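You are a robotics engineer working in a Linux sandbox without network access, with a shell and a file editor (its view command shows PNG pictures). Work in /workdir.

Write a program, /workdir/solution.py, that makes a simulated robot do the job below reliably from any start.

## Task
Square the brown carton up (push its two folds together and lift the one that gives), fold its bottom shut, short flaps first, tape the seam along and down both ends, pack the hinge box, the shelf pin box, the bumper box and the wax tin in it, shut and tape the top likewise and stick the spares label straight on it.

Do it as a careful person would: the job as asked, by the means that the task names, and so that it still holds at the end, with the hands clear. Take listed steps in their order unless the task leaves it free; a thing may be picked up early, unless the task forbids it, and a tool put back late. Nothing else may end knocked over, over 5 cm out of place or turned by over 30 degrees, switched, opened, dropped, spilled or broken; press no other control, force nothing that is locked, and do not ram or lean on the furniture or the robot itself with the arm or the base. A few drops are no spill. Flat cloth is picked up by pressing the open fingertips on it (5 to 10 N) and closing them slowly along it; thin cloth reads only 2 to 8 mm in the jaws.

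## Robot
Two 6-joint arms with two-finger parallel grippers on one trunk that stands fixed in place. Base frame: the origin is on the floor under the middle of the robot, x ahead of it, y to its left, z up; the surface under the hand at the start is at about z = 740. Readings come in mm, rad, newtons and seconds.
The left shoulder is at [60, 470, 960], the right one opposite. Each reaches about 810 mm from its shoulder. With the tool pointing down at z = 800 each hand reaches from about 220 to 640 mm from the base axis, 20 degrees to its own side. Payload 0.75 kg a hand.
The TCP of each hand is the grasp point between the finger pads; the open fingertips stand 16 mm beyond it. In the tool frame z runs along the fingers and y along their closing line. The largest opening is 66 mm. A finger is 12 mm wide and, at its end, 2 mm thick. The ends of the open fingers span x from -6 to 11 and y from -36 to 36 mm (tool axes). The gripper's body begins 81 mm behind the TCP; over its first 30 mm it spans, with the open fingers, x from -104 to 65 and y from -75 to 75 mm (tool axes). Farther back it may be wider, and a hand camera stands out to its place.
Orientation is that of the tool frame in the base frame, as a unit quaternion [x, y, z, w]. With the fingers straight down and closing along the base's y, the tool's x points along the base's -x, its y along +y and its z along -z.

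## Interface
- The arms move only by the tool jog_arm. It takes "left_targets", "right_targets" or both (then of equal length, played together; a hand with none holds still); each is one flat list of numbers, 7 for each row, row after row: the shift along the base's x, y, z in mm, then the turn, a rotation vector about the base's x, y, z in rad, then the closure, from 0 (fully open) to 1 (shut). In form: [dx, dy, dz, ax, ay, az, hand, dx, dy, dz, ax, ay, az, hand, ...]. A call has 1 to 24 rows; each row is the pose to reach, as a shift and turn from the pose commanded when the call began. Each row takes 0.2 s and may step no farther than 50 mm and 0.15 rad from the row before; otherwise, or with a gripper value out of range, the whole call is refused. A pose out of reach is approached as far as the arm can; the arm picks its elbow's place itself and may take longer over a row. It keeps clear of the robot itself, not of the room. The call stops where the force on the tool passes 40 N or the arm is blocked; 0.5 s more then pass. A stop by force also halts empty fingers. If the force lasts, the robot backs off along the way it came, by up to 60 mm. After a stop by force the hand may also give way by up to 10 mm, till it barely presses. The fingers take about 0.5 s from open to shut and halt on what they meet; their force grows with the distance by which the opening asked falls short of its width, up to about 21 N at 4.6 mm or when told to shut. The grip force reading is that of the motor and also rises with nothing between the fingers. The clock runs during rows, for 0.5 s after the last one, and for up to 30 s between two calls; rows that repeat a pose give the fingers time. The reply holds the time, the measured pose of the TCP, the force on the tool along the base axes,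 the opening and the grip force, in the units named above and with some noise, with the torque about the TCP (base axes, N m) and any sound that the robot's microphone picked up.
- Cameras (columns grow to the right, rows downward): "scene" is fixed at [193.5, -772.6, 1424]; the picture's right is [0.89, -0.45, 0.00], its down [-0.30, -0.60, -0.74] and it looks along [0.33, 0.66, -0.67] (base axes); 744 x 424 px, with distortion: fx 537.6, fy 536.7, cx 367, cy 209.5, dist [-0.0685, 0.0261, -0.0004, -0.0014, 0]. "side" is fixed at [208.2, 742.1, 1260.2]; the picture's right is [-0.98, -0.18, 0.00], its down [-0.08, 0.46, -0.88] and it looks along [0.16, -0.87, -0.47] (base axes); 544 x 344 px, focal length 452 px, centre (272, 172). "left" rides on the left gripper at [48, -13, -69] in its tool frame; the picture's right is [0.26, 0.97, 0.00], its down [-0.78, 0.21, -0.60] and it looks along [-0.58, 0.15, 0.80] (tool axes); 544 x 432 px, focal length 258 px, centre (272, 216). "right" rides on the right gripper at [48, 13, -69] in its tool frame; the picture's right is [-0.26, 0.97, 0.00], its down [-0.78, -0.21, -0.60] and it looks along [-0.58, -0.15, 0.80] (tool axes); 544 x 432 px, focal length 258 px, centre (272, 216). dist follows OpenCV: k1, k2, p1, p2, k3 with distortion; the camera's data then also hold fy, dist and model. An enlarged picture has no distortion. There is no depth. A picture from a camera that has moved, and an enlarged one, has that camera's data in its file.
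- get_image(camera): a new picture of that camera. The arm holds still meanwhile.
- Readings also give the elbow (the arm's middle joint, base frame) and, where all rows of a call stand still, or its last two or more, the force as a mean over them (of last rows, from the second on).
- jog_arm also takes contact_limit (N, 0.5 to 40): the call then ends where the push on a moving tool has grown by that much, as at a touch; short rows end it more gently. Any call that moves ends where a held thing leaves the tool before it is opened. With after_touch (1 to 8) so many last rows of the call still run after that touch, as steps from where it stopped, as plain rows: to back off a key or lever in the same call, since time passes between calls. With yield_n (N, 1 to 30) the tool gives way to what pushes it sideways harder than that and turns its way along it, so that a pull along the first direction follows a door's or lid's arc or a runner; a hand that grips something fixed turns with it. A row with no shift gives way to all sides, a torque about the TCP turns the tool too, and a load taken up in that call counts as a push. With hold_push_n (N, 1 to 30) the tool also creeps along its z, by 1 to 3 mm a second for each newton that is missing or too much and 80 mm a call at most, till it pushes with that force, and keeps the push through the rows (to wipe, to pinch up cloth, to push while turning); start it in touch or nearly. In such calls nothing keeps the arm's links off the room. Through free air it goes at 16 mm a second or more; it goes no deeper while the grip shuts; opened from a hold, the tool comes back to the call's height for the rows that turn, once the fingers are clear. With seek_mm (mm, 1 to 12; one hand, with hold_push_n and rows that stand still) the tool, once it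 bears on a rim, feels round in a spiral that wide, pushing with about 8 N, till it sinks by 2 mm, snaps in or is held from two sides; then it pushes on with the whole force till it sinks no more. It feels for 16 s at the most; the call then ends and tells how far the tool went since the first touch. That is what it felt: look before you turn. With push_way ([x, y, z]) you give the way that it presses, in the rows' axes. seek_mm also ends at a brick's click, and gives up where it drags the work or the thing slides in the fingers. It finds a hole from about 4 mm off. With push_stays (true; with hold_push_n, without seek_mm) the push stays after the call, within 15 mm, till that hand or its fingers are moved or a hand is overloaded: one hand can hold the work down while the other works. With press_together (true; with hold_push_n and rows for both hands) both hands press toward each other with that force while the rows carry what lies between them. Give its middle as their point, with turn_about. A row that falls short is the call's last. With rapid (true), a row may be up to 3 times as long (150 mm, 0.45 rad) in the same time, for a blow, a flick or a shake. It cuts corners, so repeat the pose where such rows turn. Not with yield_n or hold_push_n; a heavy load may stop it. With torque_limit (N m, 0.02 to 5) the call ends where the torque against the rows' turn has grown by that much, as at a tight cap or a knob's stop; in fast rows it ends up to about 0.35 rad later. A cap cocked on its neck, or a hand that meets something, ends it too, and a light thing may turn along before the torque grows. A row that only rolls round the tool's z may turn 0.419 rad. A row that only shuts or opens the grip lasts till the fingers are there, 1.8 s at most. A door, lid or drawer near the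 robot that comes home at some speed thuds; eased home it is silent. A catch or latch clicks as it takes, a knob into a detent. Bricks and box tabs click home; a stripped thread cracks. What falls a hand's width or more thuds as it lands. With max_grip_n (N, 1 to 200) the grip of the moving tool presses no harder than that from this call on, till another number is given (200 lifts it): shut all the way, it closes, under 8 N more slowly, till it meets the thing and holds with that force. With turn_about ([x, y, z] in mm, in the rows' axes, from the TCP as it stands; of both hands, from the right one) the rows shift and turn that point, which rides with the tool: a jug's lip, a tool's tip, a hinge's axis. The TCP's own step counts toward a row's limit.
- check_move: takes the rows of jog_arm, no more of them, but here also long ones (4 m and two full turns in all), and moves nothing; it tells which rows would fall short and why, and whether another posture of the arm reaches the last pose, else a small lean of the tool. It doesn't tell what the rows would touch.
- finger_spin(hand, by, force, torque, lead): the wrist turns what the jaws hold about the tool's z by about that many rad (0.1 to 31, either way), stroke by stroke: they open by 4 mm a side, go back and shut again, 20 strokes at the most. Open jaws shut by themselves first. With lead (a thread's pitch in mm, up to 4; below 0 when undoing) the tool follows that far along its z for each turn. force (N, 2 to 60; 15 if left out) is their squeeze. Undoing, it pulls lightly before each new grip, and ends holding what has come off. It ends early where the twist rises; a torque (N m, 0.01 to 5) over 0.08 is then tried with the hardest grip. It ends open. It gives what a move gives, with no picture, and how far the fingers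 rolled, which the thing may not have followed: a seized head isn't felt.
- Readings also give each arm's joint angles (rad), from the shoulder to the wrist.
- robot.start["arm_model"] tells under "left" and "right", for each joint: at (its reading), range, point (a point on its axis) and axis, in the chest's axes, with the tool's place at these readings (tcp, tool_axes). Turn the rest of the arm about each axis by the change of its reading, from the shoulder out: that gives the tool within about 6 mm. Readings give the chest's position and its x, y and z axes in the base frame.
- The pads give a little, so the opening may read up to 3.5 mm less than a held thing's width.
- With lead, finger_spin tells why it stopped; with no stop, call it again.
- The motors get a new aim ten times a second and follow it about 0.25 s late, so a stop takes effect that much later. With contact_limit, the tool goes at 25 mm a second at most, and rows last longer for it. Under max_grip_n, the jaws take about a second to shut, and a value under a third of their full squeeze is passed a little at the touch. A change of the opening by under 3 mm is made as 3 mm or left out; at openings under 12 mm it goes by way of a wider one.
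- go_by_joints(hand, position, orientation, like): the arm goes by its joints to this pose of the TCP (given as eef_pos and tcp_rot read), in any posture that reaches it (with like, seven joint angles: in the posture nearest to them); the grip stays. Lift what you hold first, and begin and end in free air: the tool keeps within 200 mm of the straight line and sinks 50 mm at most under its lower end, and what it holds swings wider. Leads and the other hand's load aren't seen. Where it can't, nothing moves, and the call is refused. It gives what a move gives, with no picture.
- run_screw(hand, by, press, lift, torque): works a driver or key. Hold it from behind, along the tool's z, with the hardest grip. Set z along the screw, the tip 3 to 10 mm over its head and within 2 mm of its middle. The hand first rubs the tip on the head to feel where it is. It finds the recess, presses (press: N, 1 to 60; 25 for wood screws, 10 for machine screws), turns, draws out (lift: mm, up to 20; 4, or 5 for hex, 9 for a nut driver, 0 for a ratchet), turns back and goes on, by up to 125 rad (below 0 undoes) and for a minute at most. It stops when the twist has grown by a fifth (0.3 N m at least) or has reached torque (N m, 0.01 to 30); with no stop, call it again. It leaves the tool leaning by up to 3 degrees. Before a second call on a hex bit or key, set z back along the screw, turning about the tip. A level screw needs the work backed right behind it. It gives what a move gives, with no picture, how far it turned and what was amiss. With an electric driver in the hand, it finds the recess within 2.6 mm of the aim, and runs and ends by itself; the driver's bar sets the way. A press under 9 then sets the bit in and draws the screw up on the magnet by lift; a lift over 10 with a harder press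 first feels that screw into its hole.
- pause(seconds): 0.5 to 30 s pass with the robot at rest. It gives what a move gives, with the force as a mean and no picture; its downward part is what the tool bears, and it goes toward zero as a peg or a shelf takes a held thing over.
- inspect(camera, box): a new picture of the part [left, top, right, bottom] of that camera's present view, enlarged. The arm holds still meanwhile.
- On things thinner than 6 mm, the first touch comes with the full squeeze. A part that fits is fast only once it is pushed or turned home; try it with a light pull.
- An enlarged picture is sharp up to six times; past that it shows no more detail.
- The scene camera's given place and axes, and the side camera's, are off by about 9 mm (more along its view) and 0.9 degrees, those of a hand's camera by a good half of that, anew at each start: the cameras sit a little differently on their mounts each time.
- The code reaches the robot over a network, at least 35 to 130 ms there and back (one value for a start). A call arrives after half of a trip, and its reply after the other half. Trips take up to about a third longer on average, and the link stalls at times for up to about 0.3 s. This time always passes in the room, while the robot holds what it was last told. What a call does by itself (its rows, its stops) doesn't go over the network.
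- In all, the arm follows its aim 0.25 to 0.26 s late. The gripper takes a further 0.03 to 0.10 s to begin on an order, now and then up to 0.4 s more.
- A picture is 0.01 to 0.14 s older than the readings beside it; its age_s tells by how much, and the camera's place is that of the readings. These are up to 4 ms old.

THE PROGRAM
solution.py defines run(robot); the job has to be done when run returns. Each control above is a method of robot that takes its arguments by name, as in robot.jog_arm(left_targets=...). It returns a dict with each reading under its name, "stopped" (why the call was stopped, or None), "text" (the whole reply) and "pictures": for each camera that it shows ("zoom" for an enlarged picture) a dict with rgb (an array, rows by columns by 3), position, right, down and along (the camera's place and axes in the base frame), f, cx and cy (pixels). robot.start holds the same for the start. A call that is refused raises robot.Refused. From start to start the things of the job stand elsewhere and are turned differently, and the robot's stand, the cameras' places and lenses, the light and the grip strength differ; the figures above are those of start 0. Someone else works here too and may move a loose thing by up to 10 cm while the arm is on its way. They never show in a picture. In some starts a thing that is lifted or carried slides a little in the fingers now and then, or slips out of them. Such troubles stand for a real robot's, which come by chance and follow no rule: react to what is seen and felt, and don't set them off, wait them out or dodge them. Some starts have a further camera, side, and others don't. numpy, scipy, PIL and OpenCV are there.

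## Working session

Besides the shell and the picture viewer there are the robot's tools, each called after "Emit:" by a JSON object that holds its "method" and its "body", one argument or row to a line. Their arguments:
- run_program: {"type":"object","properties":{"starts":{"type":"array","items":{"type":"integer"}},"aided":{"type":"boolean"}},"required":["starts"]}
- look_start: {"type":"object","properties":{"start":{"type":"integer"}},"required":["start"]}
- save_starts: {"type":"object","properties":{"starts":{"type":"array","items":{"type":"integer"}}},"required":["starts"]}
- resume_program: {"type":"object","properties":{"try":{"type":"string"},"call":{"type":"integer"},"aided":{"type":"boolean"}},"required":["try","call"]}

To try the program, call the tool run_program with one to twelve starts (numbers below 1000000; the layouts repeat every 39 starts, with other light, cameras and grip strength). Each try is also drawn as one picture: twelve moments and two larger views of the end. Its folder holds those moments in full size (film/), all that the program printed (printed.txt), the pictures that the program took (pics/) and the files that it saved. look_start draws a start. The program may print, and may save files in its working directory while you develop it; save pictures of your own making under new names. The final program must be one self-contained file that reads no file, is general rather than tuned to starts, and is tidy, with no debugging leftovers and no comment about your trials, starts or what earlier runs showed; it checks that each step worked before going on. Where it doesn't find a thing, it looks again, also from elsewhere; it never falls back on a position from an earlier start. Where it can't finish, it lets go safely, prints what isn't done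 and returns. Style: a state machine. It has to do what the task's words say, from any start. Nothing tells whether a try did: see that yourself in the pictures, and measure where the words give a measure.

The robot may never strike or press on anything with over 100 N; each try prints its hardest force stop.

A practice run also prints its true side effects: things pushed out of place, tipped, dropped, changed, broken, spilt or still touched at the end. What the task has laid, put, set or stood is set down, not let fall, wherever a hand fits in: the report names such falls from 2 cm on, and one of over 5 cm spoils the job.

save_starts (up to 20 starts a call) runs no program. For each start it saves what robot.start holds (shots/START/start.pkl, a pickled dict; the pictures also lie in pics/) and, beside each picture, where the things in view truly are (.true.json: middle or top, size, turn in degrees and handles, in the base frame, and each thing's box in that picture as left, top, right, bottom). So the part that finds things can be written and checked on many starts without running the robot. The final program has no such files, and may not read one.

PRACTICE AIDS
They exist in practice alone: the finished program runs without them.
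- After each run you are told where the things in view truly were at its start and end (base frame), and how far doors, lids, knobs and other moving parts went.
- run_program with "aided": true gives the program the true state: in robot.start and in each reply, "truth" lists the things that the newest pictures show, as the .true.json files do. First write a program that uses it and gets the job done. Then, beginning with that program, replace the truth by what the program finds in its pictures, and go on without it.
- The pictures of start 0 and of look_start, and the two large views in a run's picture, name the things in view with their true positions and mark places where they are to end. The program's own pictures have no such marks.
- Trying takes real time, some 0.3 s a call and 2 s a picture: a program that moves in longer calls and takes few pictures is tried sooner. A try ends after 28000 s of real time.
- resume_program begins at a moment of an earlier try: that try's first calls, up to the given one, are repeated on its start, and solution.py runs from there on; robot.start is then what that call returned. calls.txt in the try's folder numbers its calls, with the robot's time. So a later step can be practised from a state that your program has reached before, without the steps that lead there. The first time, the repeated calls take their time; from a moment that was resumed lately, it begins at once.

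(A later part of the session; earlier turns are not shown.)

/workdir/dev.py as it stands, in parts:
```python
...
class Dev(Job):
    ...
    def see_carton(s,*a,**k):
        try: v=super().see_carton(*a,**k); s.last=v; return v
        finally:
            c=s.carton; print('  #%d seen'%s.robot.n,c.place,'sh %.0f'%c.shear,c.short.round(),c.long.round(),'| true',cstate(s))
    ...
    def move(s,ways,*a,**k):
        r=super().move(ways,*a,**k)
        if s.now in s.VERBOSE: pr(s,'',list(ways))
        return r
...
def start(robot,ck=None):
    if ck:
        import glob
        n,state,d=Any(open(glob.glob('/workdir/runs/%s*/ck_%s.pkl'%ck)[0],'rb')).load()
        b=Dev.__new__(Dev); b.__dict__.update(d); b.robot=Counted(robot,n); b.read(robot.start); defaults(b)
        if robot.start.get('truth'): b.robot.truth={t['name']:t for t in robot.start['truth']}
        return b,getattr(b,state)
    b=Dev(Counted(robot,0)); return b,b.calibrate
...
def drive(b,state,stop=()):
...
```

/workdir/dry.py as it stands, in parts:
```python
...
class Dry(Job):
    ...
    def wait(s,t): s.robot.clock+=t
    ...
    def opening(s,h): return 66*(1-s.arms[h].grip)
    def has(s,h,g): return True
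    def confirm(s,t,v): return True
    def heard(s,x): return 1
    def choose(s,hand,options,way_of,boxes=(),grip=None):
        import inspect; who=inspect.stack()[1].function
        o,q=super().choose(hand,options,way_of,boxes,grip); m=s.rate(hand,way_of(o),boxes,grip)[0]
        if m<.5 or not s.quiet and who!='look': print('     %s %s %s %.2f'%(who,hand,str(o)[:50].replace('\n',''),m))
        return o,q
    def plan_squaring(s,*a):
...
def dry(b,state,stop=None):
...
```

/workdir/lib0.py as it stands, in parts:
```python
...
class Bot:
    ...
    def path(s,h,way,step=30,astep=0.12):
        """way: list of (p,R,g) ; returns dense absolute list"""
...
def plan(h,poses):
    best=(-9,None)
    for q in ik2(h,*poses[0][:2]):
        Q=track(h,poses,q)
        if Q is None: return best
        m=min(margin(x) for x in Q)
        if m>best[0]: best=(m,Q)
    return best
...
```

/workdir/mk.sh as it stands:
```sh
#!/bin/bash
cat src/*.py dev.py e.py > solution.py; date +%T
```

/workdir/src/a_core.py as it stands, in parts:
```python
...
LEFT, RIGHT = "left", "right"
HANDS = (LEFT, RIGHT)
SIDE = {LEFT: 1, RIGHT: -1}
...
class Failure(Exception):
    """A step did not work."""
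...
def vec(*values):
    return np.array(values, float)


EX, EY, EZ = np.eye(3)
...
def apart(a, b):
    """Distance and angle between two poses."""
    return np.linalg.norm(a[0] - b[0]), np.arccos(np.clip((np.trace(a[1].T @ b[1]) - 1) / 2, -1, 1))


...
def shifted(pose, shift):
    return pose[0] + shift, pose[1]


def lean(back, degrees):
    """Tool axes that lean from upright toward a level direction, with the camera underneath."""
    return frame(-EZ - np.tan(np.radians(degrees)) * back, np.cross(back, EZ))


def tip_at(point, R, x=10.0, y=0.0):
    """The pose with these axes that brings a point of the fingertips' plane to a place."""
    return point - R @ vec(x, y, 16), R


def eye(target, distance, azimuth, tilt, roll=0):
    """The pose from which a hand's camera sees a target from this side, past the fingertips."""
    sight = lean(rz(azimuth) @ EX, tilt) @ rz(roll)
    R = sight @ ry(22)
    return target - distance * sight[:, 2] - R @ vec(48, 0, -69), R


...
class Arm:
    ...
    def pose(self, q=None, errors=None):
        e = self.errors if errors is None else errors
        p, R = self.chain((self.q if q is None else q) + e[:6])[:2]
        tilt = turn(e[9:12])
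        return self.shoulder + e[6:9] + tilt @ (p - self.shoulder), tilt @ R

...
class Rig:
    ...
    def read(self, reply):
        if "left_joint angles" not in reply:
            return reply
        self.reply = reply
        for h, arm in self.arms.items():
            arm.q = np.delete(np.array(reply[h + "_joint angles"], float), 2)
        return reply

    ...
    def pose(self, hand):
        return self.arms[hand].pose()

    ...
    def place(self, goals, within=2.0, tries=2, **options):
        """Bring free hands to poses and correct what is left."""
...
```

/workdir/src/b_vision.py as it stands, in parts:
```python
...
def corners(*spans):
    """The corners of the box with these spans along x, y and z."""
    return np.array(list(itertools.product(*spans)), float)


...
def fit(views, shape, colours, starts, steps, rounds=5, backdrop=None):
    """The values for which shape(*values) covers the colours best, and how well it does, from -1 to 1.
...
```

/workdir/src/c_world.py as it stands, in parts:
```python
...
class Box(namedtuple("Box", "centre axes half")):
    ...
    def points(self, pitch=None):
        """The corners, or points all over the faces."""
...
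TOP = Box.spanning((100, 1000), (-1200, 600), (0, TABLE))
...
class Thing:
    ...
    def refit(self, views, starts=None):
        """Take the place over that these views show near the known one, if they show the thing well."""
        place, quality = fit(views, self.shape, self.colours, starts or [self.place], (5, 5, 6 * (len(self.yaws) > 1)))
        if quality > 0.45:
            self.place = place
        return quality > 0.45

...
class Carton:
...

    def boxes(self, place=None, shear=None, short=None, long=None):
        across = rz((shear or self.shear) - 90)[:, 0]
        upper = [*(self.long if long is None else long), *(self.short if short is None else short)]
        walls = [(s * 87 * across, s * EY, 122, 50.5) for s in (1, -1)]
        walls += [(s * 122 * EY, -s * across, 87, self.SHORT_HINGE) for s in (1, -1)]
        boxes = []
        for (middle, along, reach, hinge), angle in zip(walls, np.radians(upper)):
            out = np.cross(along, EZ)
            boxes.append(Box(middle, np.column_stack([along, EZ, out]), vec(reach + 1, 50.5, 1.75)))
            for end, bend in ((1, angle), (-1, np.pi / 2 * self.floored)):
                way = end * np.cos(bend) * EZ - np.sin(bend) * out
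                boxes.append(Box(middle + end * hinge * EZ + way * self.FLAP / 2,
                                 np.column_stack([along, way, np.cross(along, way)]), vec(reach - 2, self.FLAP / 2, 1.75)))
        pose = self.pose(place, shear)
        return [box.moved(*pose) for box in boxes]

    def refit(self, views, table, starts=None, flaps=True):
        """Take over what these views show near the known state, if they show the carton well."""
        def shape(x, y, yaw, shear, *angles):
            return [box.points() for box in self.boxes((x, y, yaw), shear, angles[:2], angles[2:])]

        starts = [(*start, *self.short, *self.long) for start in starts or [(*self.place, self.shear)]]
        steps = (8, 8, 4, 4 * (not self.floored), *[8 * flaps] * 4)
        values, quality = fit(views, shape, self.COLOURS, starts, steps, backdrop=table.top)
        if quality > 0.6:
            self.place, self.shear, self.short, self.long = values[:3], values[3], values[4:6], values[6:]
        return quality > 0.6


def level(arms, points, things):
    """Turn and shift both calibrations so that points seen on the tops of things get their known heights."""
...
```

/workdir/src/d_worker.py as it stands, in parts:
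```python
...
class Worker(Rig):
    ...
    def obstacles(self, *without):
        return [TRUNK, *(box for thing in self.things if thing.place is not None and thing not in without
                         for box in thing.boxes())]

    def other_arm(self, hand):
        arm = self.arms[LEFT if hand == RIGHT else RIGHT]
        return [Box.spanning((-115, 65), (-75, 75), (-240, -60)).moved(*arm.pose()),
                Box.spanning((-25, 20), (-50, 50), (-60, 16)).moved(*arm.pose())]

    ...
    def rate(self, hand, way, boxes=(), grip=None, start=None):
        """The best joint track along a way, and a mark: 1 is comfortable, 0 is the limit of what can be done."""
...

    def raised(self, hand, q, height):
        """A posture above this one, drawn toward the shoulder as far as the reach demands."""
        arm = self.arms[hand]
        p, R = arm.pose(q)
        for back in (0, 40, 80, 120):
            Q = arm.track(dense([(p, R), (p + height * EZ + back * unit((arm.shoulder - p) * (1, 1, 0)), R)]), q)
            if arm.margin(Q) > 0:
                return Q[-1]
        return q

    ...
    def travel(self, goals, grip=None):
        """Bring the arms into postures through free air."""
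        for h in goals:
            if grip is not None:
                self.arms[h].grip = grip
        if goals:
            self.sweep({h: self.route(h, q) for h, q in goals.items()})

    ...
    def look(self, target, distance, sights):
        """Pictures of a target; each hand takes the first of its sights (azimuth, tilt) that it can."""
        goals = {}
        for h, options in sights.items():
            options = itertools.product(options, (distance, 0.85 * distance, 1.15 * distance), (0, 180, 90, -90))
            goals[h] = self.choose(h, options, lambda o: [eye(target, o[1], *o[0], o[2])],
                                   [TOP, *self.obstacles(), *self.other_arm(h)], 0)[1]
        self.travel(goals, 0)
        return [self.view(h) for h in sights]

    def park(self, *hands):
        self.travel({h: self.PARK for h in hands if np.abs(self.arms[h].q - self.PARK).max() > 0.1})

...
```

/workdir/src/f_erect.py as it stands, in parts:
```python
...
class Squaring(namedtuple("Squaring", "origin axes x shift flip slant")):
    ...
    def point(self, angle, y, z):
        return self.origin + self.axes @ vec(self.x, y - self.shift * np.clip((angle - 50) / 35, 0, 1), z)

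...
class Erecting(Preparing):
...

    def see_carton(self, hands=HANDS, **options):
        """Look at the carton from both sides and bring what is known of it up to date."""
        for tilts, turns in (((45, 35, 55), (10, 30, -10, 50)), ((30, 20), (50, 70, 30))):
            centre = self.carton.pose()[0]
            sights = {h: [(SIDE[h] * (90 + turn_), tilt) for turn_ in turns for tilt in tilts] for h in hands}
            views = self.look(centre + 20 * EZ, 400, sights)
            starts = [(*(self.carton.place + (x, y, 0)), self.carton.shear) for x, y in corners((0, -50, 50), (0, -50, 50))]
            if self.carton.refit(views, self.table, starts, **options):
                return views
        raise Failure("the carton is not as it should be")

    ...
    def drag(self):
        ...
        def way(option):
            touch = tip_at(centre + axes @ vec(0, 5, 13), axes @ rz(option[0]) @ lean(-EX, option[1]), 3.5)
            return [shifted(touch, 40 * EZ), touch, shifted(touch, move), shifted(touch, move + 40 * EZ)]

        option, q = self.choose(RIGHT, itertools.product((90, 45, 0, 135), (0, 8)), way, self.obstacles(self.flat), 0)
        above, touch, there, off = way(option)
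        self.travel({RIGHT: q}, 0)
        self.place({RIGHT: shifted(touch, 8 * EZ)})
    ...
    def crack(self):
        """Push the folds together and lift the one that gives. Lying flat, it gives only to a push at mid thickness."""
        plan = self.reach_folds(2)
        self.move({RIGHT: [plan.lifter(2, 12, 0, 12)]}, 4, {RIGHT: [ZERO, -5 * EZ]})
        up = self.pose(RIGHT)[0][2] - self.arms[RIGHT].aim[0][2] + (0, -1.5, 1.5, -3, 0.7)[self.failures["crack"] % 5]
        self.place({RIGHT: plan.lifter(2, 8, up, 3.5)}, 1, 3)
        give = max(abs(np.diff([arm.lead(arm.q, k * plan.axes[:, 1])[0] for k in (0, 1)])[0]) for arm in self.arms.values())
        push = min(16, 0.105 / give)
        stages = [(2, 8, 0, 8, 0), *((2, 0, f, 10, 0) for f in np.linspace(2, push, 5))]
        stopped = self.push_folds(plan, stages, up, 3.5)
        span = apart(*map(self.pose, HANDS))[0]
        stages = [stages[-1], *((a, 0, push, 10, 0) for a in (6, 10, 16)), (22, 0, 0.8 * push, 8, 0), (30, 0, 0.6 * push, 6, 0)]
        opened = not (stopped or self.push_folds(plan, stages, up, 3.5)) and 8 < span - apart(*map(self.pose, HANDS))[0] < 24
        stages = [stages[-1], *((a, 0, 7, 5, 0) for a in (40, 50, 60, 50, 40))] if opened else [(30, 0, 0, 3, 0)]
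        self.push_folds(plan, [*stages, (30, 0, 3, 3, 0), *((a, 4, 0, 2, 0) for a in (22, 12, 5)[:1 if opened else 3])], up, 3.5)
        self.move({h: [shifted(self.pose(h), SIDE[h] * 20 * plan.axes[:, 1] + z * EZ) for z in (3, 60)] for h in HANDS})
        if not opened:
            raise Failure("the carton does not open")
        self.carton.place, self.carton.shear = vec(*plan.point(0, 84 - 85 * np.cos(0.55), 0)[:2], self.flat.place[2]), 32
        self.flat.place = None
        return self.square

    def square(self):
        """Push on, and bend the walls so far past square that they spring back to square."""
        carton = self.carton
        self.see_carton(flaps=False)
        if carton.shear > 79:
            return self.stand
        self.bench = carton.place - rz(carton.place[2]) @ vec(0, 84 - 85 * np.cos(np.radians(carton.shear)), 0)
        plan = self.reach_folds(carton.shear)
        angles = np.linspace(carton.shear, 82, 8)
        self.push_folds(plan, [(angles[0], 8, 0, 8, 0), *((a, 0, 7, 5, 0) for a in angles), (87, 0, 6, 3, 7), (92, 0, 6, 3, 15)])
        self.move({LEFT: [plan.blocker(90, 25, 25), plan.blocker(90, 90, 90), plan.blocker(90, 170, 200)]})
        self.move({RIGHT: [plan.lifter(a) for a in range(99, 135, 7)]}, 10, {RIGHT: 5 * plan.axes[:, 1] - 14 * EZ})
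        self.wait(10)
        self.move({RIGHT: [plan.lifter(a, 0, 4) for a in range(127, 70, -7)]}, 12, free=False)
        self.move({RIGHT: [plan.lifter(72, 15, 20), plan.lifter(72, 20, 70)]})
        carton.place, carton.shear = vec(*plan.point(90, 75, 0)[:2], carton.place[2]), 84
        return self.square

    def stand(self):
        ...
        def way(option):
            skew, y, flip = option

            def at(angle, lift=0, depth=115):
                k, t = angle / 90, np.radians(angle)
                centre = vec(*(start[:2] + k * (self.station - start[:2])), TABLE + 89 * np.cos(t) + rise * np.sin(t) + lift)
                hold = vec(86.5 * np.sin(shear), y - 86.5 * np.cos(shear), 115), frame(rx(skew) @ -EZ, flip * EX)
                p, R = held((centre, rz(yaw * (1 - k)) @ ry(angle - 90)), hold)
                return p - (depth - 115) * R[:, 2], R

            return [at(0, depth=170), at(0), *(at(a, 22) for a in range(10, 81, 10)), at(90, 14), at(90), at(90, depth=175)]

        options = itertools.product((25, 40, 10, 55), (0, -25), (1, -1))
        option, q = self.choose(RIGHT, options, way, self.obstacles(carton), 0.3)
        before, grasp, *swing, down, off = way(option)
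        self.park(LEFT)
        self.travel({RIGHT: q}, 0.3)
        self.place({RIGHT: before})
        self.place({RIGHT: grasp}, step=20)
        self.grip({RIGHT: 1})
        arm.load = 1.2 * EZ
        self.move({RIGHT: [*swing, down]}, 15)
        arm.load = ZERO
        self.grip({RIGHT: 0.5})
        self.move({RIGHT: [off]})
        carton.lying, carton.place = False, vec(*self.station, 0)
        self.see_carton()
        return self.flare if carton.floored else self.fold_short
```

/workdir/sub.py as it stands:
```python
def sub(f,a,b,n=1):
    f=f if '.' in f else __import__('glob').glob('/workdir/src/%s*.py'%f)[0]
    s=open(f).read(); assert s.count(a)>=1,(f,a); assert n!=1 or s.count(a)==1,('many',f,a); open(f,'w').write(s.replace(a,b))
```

View /workdir/v/a.png

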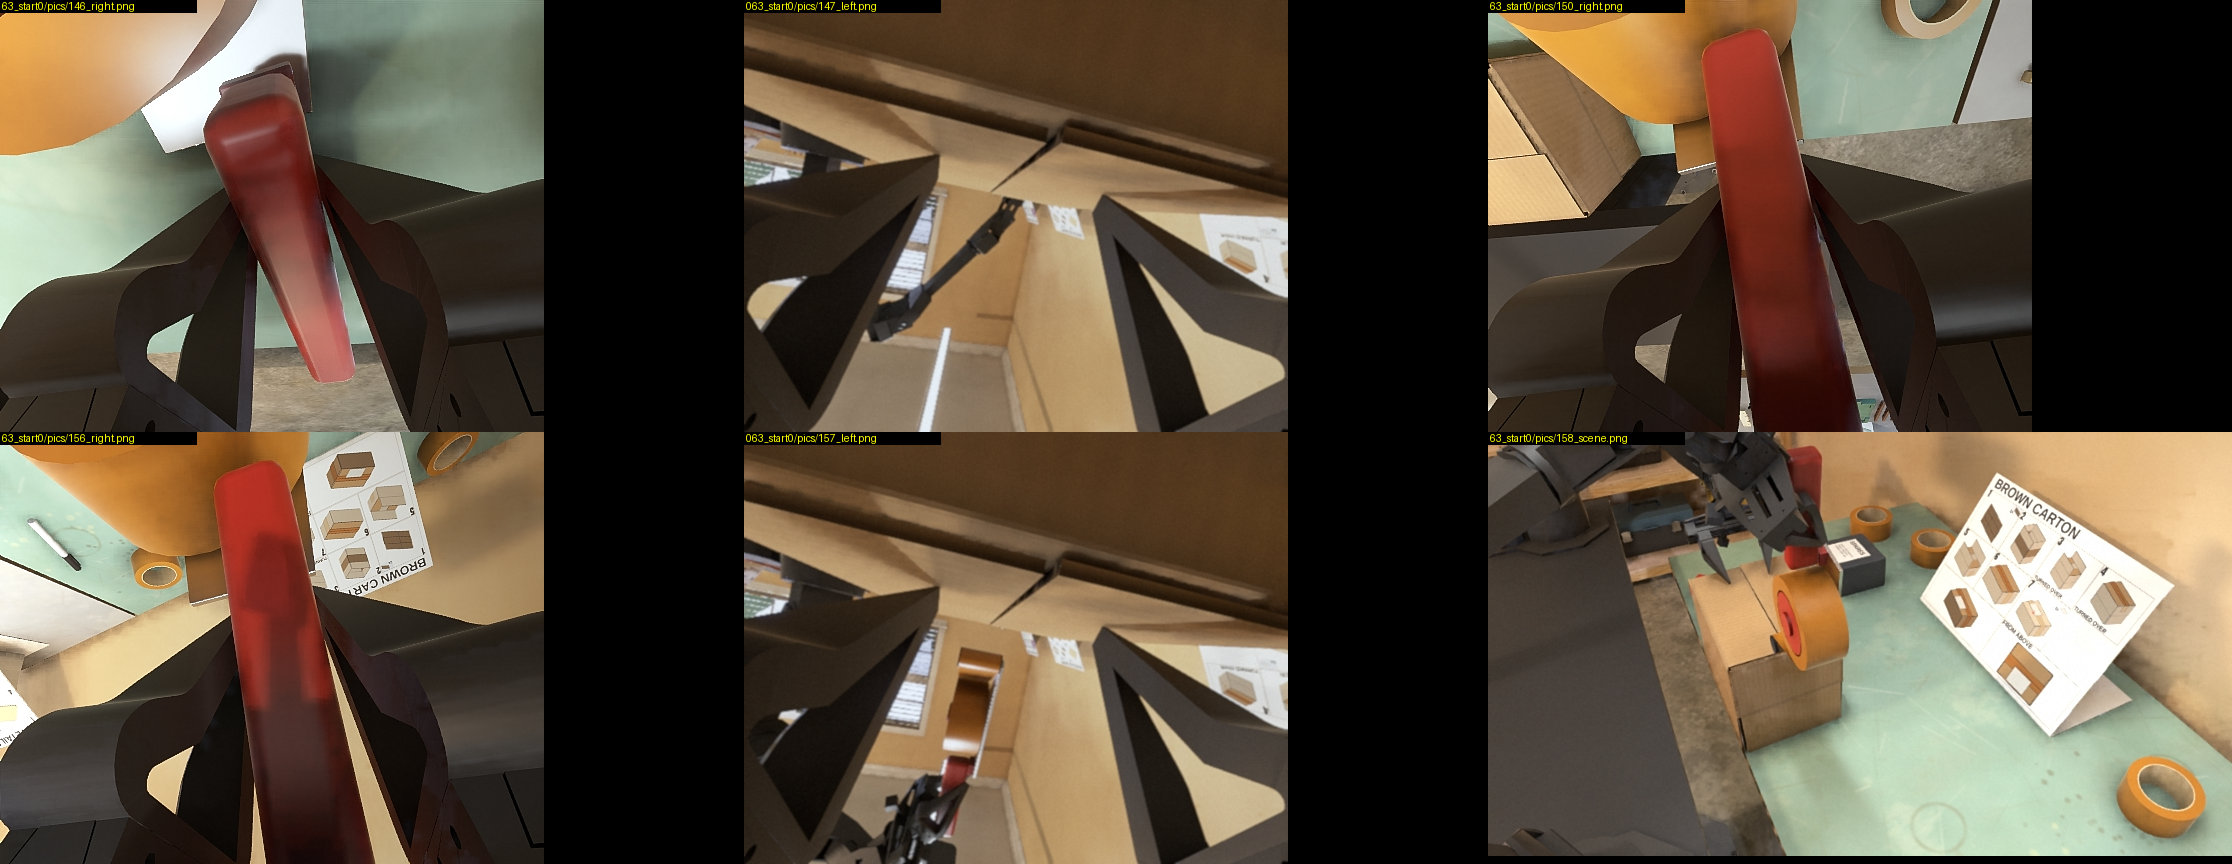

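```bash
cd /workdir && cat > /tmp/p.py <<'E'
import sys; sys.path.insert(0,'/workdir')
from sub import sub
s=open('/workdir/src/d_worker.py').read()
a=s.index('    def choose('); b=s.index('    def raised(')
s=s[:a]+'''    def choose(self, options, ways_of, boxes=(), grip=None):
        """The first option that is comfortable for all hands that it gives a way, else the best; and the postures to begin in."""
        best = -0.1, None, None
        for option in options:
            mark, postures = 1, {}
            for h, way in ways_of(option).items():
                own, Q = self.rate(h, way, boxes, grip)
                mark = min(mark, own)
                if mark <= best[0]:
                    break
                postures[h] = Q[0]
            else:
                best = mark, option, postures
            if mark > 0.85:
                break
        if best[2] is None:
            raise Failure("the hands find no way to do this step")
        return best[1:]

'''+s[b:]
open('/workdir/src/d_worker.py','w').write(s)
sub('d_','''            goals[h] = self.choose(h, options, lambda o: [eye(target, o[1], *o[0], o[2])],
                                   [TOP, *self.obstacles(), *self.other_arm(h)], 0)[1]''','''            goals |= self.choose(options, lambda o: {h: [eye(target, o[1], *o[0], o[2])]},
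                                 [TOP, *self.obstacles(), *self.other_arm(h)], 0)[1]''')
sub('f_','''            return [shifted(touch, 40 * EZ), touch, shifted(touch, move), shifted(touch, move + 40 * EZ)]

        option, q = self.choose(RIGHT, itertools.product((90, 45, 0, 135), (0, 8)), way, self.obstacles(self.flat), 0)
        above, touch, there, off = way(option)
        self.travel({RIGHT: q}, 0)''','''            return {RIGHT: [shifted(touch, 40 * EZ), touch, shifted(touch, move), shifted(touch, move + 40 * EZ)]}

        option, postures = self.choose(itertools.product((90, 45, 0, 135), (0, 8)), way, self.obstacles(self.flat), 0)
        above, touch, there, off = way(option)[RIGHT]
        self.travel(postures, 0)''')
sub('f_','''            return [at(0, depth=170), at(0), *(at(a, 22) for a in range(10, 81, 10)), at(90, 14), at(90), at(90, depth=175)]
''','''            return {RIGHT: [at(0, depth=170), at(0), *(at(a, 22) for a in range(10, 81, 10)), at(90, 14), at(90), at(90, depth=175)]}
''')
sub('f_','''        option, q = self.choose(RIGHT, options, way, self.obstacles(carton), 0.3)
        before, grasp, *swing, down, off = way(option)
        self.park(LEFT)
        self.travel({RIGHT: q}, 0.3)''','''        option, postures = self.choose(options, way, self.obstacles(carton), 0.3)
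        before, grasp, *swing, down, off = way(option)[RIGHT]
        self.park(LEFT)
        self.travel(postures, 0.3)''')
sub('f_','''        self.see_carton()
        return self.flare if carton.floored else self.fold_short''','''        return self.assess''')
sub('f_','''        self.carton.place, self.carton.shear = vec(*plan.point(0, 84 - 85 * np.cos(0.55), 0)[:2], self.flat.place[2]), 32
        self.flat.place = None
        return self.square''','''        self.carton.place, self.carton.shear, self.flat.place = self.flat.place, 16, None
        return self.assess''')
sub('f_','''        self.see_carton(flaps=False)
        if carton.shear > 79:
            return self.stand
''','')
sub('f_','''carton.place[2]), 84
        return self.square''','''carton.place[2]), 86
        return self.assess''')
sub('/workdir/dry.py','''    def choose(s,hand,options,way_of,boxes=(),grip=None):
        import inspect; who=inspect.stack()[1].function
        o,q=super().choose(hand,options,way_of,boxes,grip); m=s.rate(hand,way_of(o),boxes,grip)[0]
        if m<.5 or not s.quiet and who!='look': print('     %s %s %s %.2f'%(who,hand,str(o)[:50].replace('\\n',''),m))''','''    def choose(s,options,way_of,boxes=(),grip=None):
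        import inspect; who=inspect.stack()[1].function
        o,q=super().choose(options,way_of,boxes,grip); m=[round(float(s.rate(h,w,boxes,grip)[0]),2) for h,w in way_of(o).items()]
        if min(m)<.5 or not s.quiet and who!='look': print('     %s %s %s'%(who,str(o)[:50].replace('\\n',''),m))''')
sub('c_','''    def boxes(self, place=None, shear=None, short=None, long=None):''','''    def point(self, x, y, z):
        p, R = self.pose()
        return p + R @ vec(x, y, z)

    def boxes(self, place=None, shear=None, short=None, long=None):''')
E
python3 /tmp/p.py
cat > src/g_close.py <<'E'


# ------------------------------------------------------ folding the flaps shut

class Folding(Erecting):
    """The states that move the flaps of the end that is up."""

    def short_flap(self, hand, angle, slant, off=0):
        """The hand's pose as it bends its short flap to an angle, and the way that it pushes."""
        axes, cos, sin = self.carton.pose()[1], np.cos(np.radians(angle)), np.sin(np.radians(angle))
        side = SIDE[hand] * axes[:, 1]
        out = cos * side + sin * EZ
        tip = self.carton.point(0, SIDE[hand] * 122, 46) + 50 * (cos * EZ - sin * side) + (3 + off) * out
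        R = lean(side, np.interp(angle, (0, 90, 150), (slant, 35, 16)))
        return tip_at(tip, R, np.interp(angle, (20, 60), (-6, 10))), -out

    def short_angle(self, hand):
        """How far the hand's fingertips have bent their short flap."""
        (p, R), (centre, axes) = self.pose(hand), self.carton.pose()
        _, y, z = (p + R @ vec(10, 0, 16) - centre) @ axes
        return np.degrees(np.arctan2(122 - SIDE[hand] * y, z - 46)) + 3

    def fold_short(self):
        """Bend both short flaps so far in that they spring back to level."""
        wanted = 150 + 4 * self.failures["fold_long"]

        def ways(slant, angles=range(0, 160, 26)):
            return {h: [shifted(self.short_flap(h, 0, slant, 40)[0], 60 * EZ), self.short_flap(h, 0, slant, 14)[0],
                        *(self.short_flap(h, a, slant)[0] for a in angles)] for h in HANDS}

        def bend(start, end):
            steps = {h: [self.short_flap(h, a, slant) for a in np.linspace(start[h], end[h], 12)] for h in HANDS}
            self.move({h: [pose for pose, _ in steps[h][1:]] for h in HANDS}, 12,
                      {h: [3.5 * (end[h] > start[h]) * way for _, way in steps[h]] for h in HANDS})

        slant, postures = self.choose((50, 42, 58, 35), ways, self.obstacles(self.carton), 0.85)
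        self.travel(postures, 0.85)
        self.place({h: way[1] for h, way in ways(slant).items()}, 3)
        ends = dict.fromkeys(HANDS, wanted + 3)
        bend(dict.fromkeys(HANDS, 0), ends)
        if min(map(self.short_angle, HANDS)) < wanted:
            starts, ends = ends, {h: ends[h] + np.clip(wanted + 2 - self.short_angle(h), 0.1, 15) for h in HANDS}
            bend(starts, ends)
        reached = min(map(self.short_angle, HANDS))
        self.wait(10)
        bend(ends, dict.fromkeys(HANDS, 60))
        self.move({h: [shifted(self.arms[h].aim, SIDE[h] * 50 * EY + 70 * EZ)] for h in HANDS})
        if reached < wanted - 8:
            raise Failure("a short flap does not go in far enough")
        self.carton.short = vec(90, 90)
        return self.assess

    def long_flap(self, hand, angle, style, off=0):
        """The hand's pose as it bends its long flap to an angle, and the way that it pushes."""
        far, slant, skew = style
        axes, t = self.carton.pose()[1], np.radians(angle)
        cos, sin, side = np.cos(t), np.sin(t), (1 if hand == far else -1) * axes[:, 0]
        reach, skew = np.interp(angle, (0, 60, 90), (74, 70, 62)), np.radians(np.interp(angle, (0, 45, 90), (skew, 20, 8)))
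        if angle < 0:  # under the edge of a flap that leans out
            x, z = 94 - 85 * sin + off, 39.5 + 85 * cos
        else:
            x, z = 87 - reach * sin + (2 + off + 5 * cos) * cos, 50.5 + reach * cos + (2 + off) * sin
        R = lean(np.sin(skew) * side + SIDE[hand] * np.cos(skew) * axes[:, 1], slant)
        return tip_at(self.carton.point(0, 0, z) + x * side, R, np.interp(angle, (20, 60), (3, 10))), -cos * side - sin * EZ

    def on_seam(self, hand, x, y, z=0):
        """The hand's pose with its fingertips on the shut flaps."""
        return tip_at(self.carton.point(x, y, 52.5 + z), lean(SIDE[hand] * self.carton.pose()[1][:, 1], 55))

    def fold_long(self):
        """Fold both long flaps down, and leave the left hand astride the seam."""
        first = min(self.carton.long.min() - 12, 0) if self.carton.long.min() < -8 else 0
        angles = np.linspace(first, 90, int((90 - first) / 7.5) + 1)

        def ways(style):
            return {h: [shifted(self.long_flap(h, first, style, 20)[0], 60 * EZ), self.long_flap(h, first, style, 12)[0],
                        *(self.long_flap(h, a, style)[0] for a in (*angles[::3], 90))] for h in HANDS}

        styles = [(far, slant, skew) for skew in (28, 15) for slant in (55, 63, 45) for far in (RIGHT, LEFT)]
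        style, postures = self.choose(styles, ways, self.obstacles(self.carton), 0.85)
        self.travel(postures, 0.85)
        self.place({h: way[1] for h, way in ways(style).items()}, 3)
        for part in (angles[angles < 48], angles[angles > 40]):
            steps = {h: [self.long_flap(h, a, style) for a in part] for h in HANDS}
            stopped = self.move({h: [pose for pose, _ in steps[h][1:]] for h in HANDS}, 12,
                                {h: [3 * way for _, way in steps[h]] for h in HANDS})
            if stopped or max(apart(self.pose(h), self.arms[h].aim)[0] for h in HANDS) > 24:
                self.move({h: [self.long_flap(h, a, style, 12)[0] for a in (min(part[-1] - 40, 45), 0)] for h in HANDS}, 12, free=False)
                self.carton.short = vec(75, 75)
                raise Failure("the long flaps jam")
        side = 1 if style[0] == RIGHT else -1
        self.move({LEFT: [self.on_seam(LEFT, -25 * side, 40, 1.5)], RIGHT: [self.on_seam(RIGHT, 30 * side, -30)]}, 12,
                  {LEFT: -2 * EZ, RIGHT: -4 * EZ})
        self.arms[LEFT].grip = 0
        self.move({LEFT: [self.on_seam(LEFT, 0, 50, 1.5)]}, 6, {LEFT: -EZ})
        self.move({LEFT: [self.on_seam(LEFT, 0, 55)]}, 6, {LEFT: -8 * EZ})
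        self.move({RIGHT: [self.on_seam(RIGHT, 30 * side, -40, 25), self.on_seam(RIGHT, 30 * side, -130, 110)]})
        self.carton.long = vec(90, 90)
        return self.fetch_gun
E
cat > src/z_job.py <<'E'


class Job(Folding):
    def assess(self):
        """Look at the carton and go on with the step that it needs."""
        carton = self.carton
        if self.flat.place is not None:
            return self.clear
        views = self.see_carton()
        if carton.lying:
            return self.stand if carton.floored or carton.shear > 79 else self.square
        if carton.long.min() < 80:
            return self.fold_short if carton.short.min() < 85 else self.fold_long

    def fetch_gun(self): return None
E
python3 - <<'E'
import sys; sys.path.insert(0,'/workdir')
from sub import sub
sub('c_','''    def refit(self, views, table, starts=None, flaps=True):
        """Take over what these views show near the known state, if they show the carton well."""
        def shape(x, y, yaw, shear, *angles):
            return [box.points() for box in self.boxes((x, y, yaw), shear, angles[:2], angles[2:])]

        starts = [(*start, *self.short, *self.long) for start in starts or [(*self.place, self.shear)]]
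        steps = (8, 8, 4, 4 * (not self.floored), *[8 * flaps] * 4)
        values, quality = fit(views, shape, self.COLOURS, starts, steps, backdrop=table.top)
        if quality > 0.6:
            self.place, self.shear, self.short, self.long = values[:3], values[3], values[4:6], values[6:]
        return quality > 0.6''','''    def refit(self, views, table, starts=None):
        """Take over what these views show near the known state, if they show the carton well."""
        def shape(x, y, yaw, shear, *long):
            return [box.points() for box in self.boxes((x, y, yaw), shear, np.minimum(long, 90))]

        starts = [(*start, self.shear, *self.long) for start in starts or [self.place]]
        steps = (8, 8, 4, 4 * (not self.floored), *[8 * (not self.lying)] * 2)
        values, quality = fit(views, shape, self.COLOURS, starts, steps, backdrop=table.top)
        if quality > 0.6:
            self.place, self.shear, self.long = values[:3], values[3], np.minimum(values[4:], 90)
        return quality > 0.6''')
sub('c_','''    def boxes(self, place=None, shear=None, short=None, long=None):''','''    def boxes(self, place=None, shear=None, long=None):''')
sub('c_','''*(self.short if short is None else short)]''','''*self.short]''')
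sub('f_','''    def see_carton(self, hands=HANDS, **options):''','''    def see_carton(self):''')
sub('f_','''for turn_ in turns for tilt in tilts] for h in hands}''','''for turn_ in turns for tilt in tilts] for h in HANDS}''')
sub('f_','''            starts = [(*(self.carton.place + (x, y, 0)), self.carton.shear) for x, y in corners((0, -50, 50), (0, -50, 50))]
            if self.carton.refit(views, self.table, starts, **options):''','''            if self.carton.refit(views, self.table, list(self.carton.place + corners((0, -50, 50), (0, -50, 50), (0,)))):''')
sub('/workdir/dry.py',"    def has(s","    def short_angle(s,h): return 170\n    def has(s")
E
python3 dry.py 0,1,7,9,17,31 -q
cat > e.py <<'E'
def run(robot):
    Dev.VERBOSE=('fold_short','fold_long')
    b,s=start(robot,('087_start0',76)); b.carton.short*=0
    drive(b,b.assess,stop=('fetch_gun',))
E
./mk.sh
```

```text
===== 0
     flat [ 463. -180.    0.] move [0. 0. 0.] station [ 383. -150.]
     square 0.67 (-25, 30, 1, (0, 25))
     square 0.65 (8, 30, 1, (0, 25))
===== 1
     flat [ 361. -284.   -0.] move [0. 0. 0.] station [ 350. -150.]
     square 0.97 (-10, 30, 1, (0, 25))
     square 0.96 (-10, 30, 1, (0, 25))
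===== 7
     flat [ 399. -187.    9.] move [0. 0. 0.] station [ 379. -150.]
     square 0.98 (-10, 0, 1, (0, 25))
     square 0.96 (-10, 0, 1, (0, 25))
===== 9
     flat [ 371. -140.   -2.] move [0. 0. 0.] station [ 350. -150.]
     square 0.96 (-10, 0, 1, (0, 25))
     square 0.96 (-10, 0, 1, (0, 25))
===== 17
     flat [ 387. -220.  -23.] move [0. 0. 0.] station [ 350. -150.]
     square 0.97 (-10, 0, 1, (20, 25))
     square 0.96 (-10, 0, 1, (20, 25))
===== 31
     flat [ 485. -316.   -3.] move [-75.  30.   0.] station [ 350. -150.]
     square 0.56 (-10, 60, 1, (20, 35))
     square 0.48 (-10, 60, 1, (20, 35))
10:56:01
```

Emit:
{"method": "resume_program", "body": {
  "try": "087_start0",
  "call": 76,
  "aided": true
}}

```text
start 0: the program ran to its end; ended at 198 s after 23 calls; force stops 0; side effects: spares back bottom is still touched; spares front bottom is still touched; picture: runs/088_start0/film.png
truly, at the start (base frame, mm): brown carton middle [460.0, -98.0, 742.0], turned -90.0 degrees; hinge box middle [367.0, 90.0, 760.0], turned -70.0 degrees; brown carton inside top [415.0, -98.0, 828.0], turned -90.0 degrees; shelf pin box middle [328.0, 222.0, 755.0], turned 138.0 degrees; bumper box middle [453.0, 215.0, 752.0], turned 140.0 degrees; wax tin middle [465.0, 92.0, 757.0], turned -99.0 degrees; spares label middle [605.0, 142.0, 815.0], turned -90.0 degrees; brown carton back bottom flap middle [366.0, -268.0, 752.0], turned to 0.0 degrees (shut 90.0, open 0.0); brown carton front bottom flap middle [366.0, -98.0, 742.0], turned to 0.0 degrees (shut 90.0, open 0.0); brown carton back wall middle [460.0, -268.0, 752.0], turned to 178.0 degrees (shut 90.0, open 0.0); brown carton left bottom flap middle [370.0, -63.0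, 749.0], turned to 0.0 degrees (shut 90.0, open 0.0); brown carton right bottom flap middle [370.0, -303.0, 745.0], turned to -0.0 degrees (shut 90.0, open 0.0); brown carton left wall middle [460.0, -63.0, 749.0], turned to 2.0 degrees (shut 90.0, open 0.0); brown carton right wall middle [460.0, -303.0, 745.0], turned to 2.0 degrees (shut 90.0, open 0.0); brown carton back top flap middle [554.0, -268.0, 752.0], turned to 0.0 degrees (shut 90.0, open 0.0); brown carton front top flap middle [554.0, -98.0, 742.0], turned to 0.0 degrees (shut 90.0, open 0.0)
truly, at the end (base frame, mm): brown carton middle [296.0, -153.0, 876.0], turned -90.0 degrees; hinge box middle [400.0, 152.0, 760.0], turned 149.0 degrees; brown carton inside top [383.0, -153.0, 921.0], turned -90.0 degrees; shelf pin box middle [328.0, 222.0, 755.0], turned 138.0 degrees; bumper box middle [453.0, 215.0, 752.0], turned 140.0 degrees; wax tin middle [489.0, 286.0, 757.0], turned -99.0 degrees; spares label middle [605.0, 142.0, 815.0], turned -90.0 degrees; brown carton left bottom flap middle [384.0, -74.0, 921.0], turned to 93.3 degrees (shut 90.0, open 0.0); brown carton front bottom flap middle [338.0, -153.0, 938.0], turned to 75.6 degrees (shut 90.0, open 0.0); brown carton back bottom flap middle [427.0, -152.0, 933.0], turned to 81.9 degrees (shut 90.0, open 0.0); brown carton left wall middle [384.0, -31.0, 876.0], turned to 90.6 degrees (shut 90.0, open 0.0); brown carton back wall middle [470.0, -152.0, 876.0], turned to 89.4 degrees (shut 90.0, open 0.0); brown carton right bottom flap middle [382.0, -231.0, 921.0], turned to 93.1 degrees (shut 90.0, open 0.0); brown carton left top flap middle [384.0, -31.0, 786.0], turned to 0.0 degrees (shut 90.0, open 0.0); brown carton right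 wall middle [383.0, -274.0, 876.0], turned to 90.6 degrees (shut 90.0, open 0.0); brown carton front top flap middle [295.0, -153.0, 783.0], turned to -1.3 degrees (shut 90.0, open 0.0)
truly, parts that move: brown carton back bottom flap turns from 90 (shut) to 0 (open) degrees: 0 at the start, -2.3 to 84.5 on the way, 81.9 at the end; brown carton front bottom flap turns from 90 (shut) to 0 (open) degrees: 0 at the start, -1.3 to 82.8 on the way, 75.6 at the end; brown carton back wall turns from 90 (shut) to 0 (open) degrees: 178 at the start, 45 to 178 on the way, 89.4 at the end; brown carton left bottom flap turns from 90 (shut) to 0 (open) degrees: 0 at the start, 0 to 153.4 on the way, 93.3 at the end; brown carton right bottom flap turns from 90 (shut) to 0 (open) degrees: -0 at the start, -0 to 152.9 on the way, 93.1 at the end; brown carton left wall turns from 90 (shut) to 0 (open) degrees: 2 at the start, 2 to 135 on the way, 90.6 at the end; brown carton right wall turns from 90 (shut) to 0 (open) degrees: 2 at the start, 2 to 135 on the way, 90.6 at the end; brown carton back top flap turns from 90 (shut) to 0 (open) degrees: 0 at the start, 0 to 5.5 on the way, 5.2 at the end
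== #76 t=0 cpu 0 assess
  #79 seen [ 383. -149.   -1.] sh 88 [0. 0.] [0. 2.] | true c[380, -151, 876] y-0.7 lw=88
== #79 t=153 cpu 1 fold_short
  #81  l[386, 7, 978] F[-1, 1, 2] r[381, -303, 975] F[1, 0, 3] c[380, -151, 876] y-0.7 lw=88 
  #82  l[387, -58, 903] F[-3, 4, 2] r[381, -238, 903] F[-3, 3, 5] c[382, -146, 876] y-0.9 lBf=140 lw=88 rBf=152 
  #83  l[384, -56, 895] F[7, -14, 0] r[381, -242, 901] F[1, 7, 5] c[380, -150, 876] y0.2 lBf=153 lw=89 rBf=153 
  #85  l[383, -66, 966] F[7, -9, 0] r[380, -233, 970] F[5, 3, 0] c[380, -151, 876] y0.2 lBf=93 lw=89 rBf=93 
  #86  l[384, -15, 1034] F[5, -7, 0] r[380, -284, 1040] F[-1, 1, -3] c[380, -151, 876] y0.2 lBf=93 lw=89 rBf=93 
== #86 t=180 cpu 1 assess
  #89 seen [ 381.5 -148.5    0.5] sh 88 [90. 90.] [-2.  2.] | true c[380, -151, 876] y0.2 lBf=93 lw=89 rBf=93
== #89 t=181 cpu 2 fold_long
  #91  l[273, -140, 1009] F[1, -2, 3] r[493, -159, 1006] F[12, 4, -1] c[380, -151, 876] y0.2 lBf=93 lw=89 rBf=93 
  #92  l[270, -140, 1007] F[2, -8, -2] r[493, -159, 1011] F[11, 3, 0] c[380, -151, 876] y0.2 lBf=93 lw=89 rBf=93 
  #93  l[270, -139, 1013] F[2, -10, 0] c[380, -151, 876] y0.2 lBf=93 lw=89 rBf=93 
  #94  l[321, -145, 1001] F[-9, 8, 2] r[434, -164, 998] F[11, 0, 3] c[372, -157, 876] y1.6 bBf=38 fBf=36 lBf=93 lw=91 rBf=93 
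  #95  l[351, -144, 961] F[-3, 2, 5] r[410, -157, 954] F[3, 0, 6] c[374, -157, 876] y1.4 bBf=83 fBf=78 lBf=93 lw=92 rBf=93 
  #96  l[353, -102, 955] F[4, -7, 3] r[413, -186, 952] F[5, 2, 2] c[374, -157, 876] y1.4 bBf=84 fBf=83 lBf=93 lw=92 rBf=93 
  #97  l[365, -99, 960] F[-9, 5, 5] c[384, -155, 876] y-0.2 bBf=84 btf=6 fBf=66 lBf=93 lw=92 rBf=93 
  #98  l[367, -92, 954] F[1, -4, 4] c[384, -152, 876] y-0.2 bBf=84 btf=5 fBf=76 lBf=93 lw=91 rBf=93 
  #99  r[414, -286, 1058] F[0, 0, -3] c[384, -152, 876] y-0.2 bBf=82 fBf=76 lBf=93 lw=91 rBf=93 
== #99 t=198 cpu 2 fetch_gun
```

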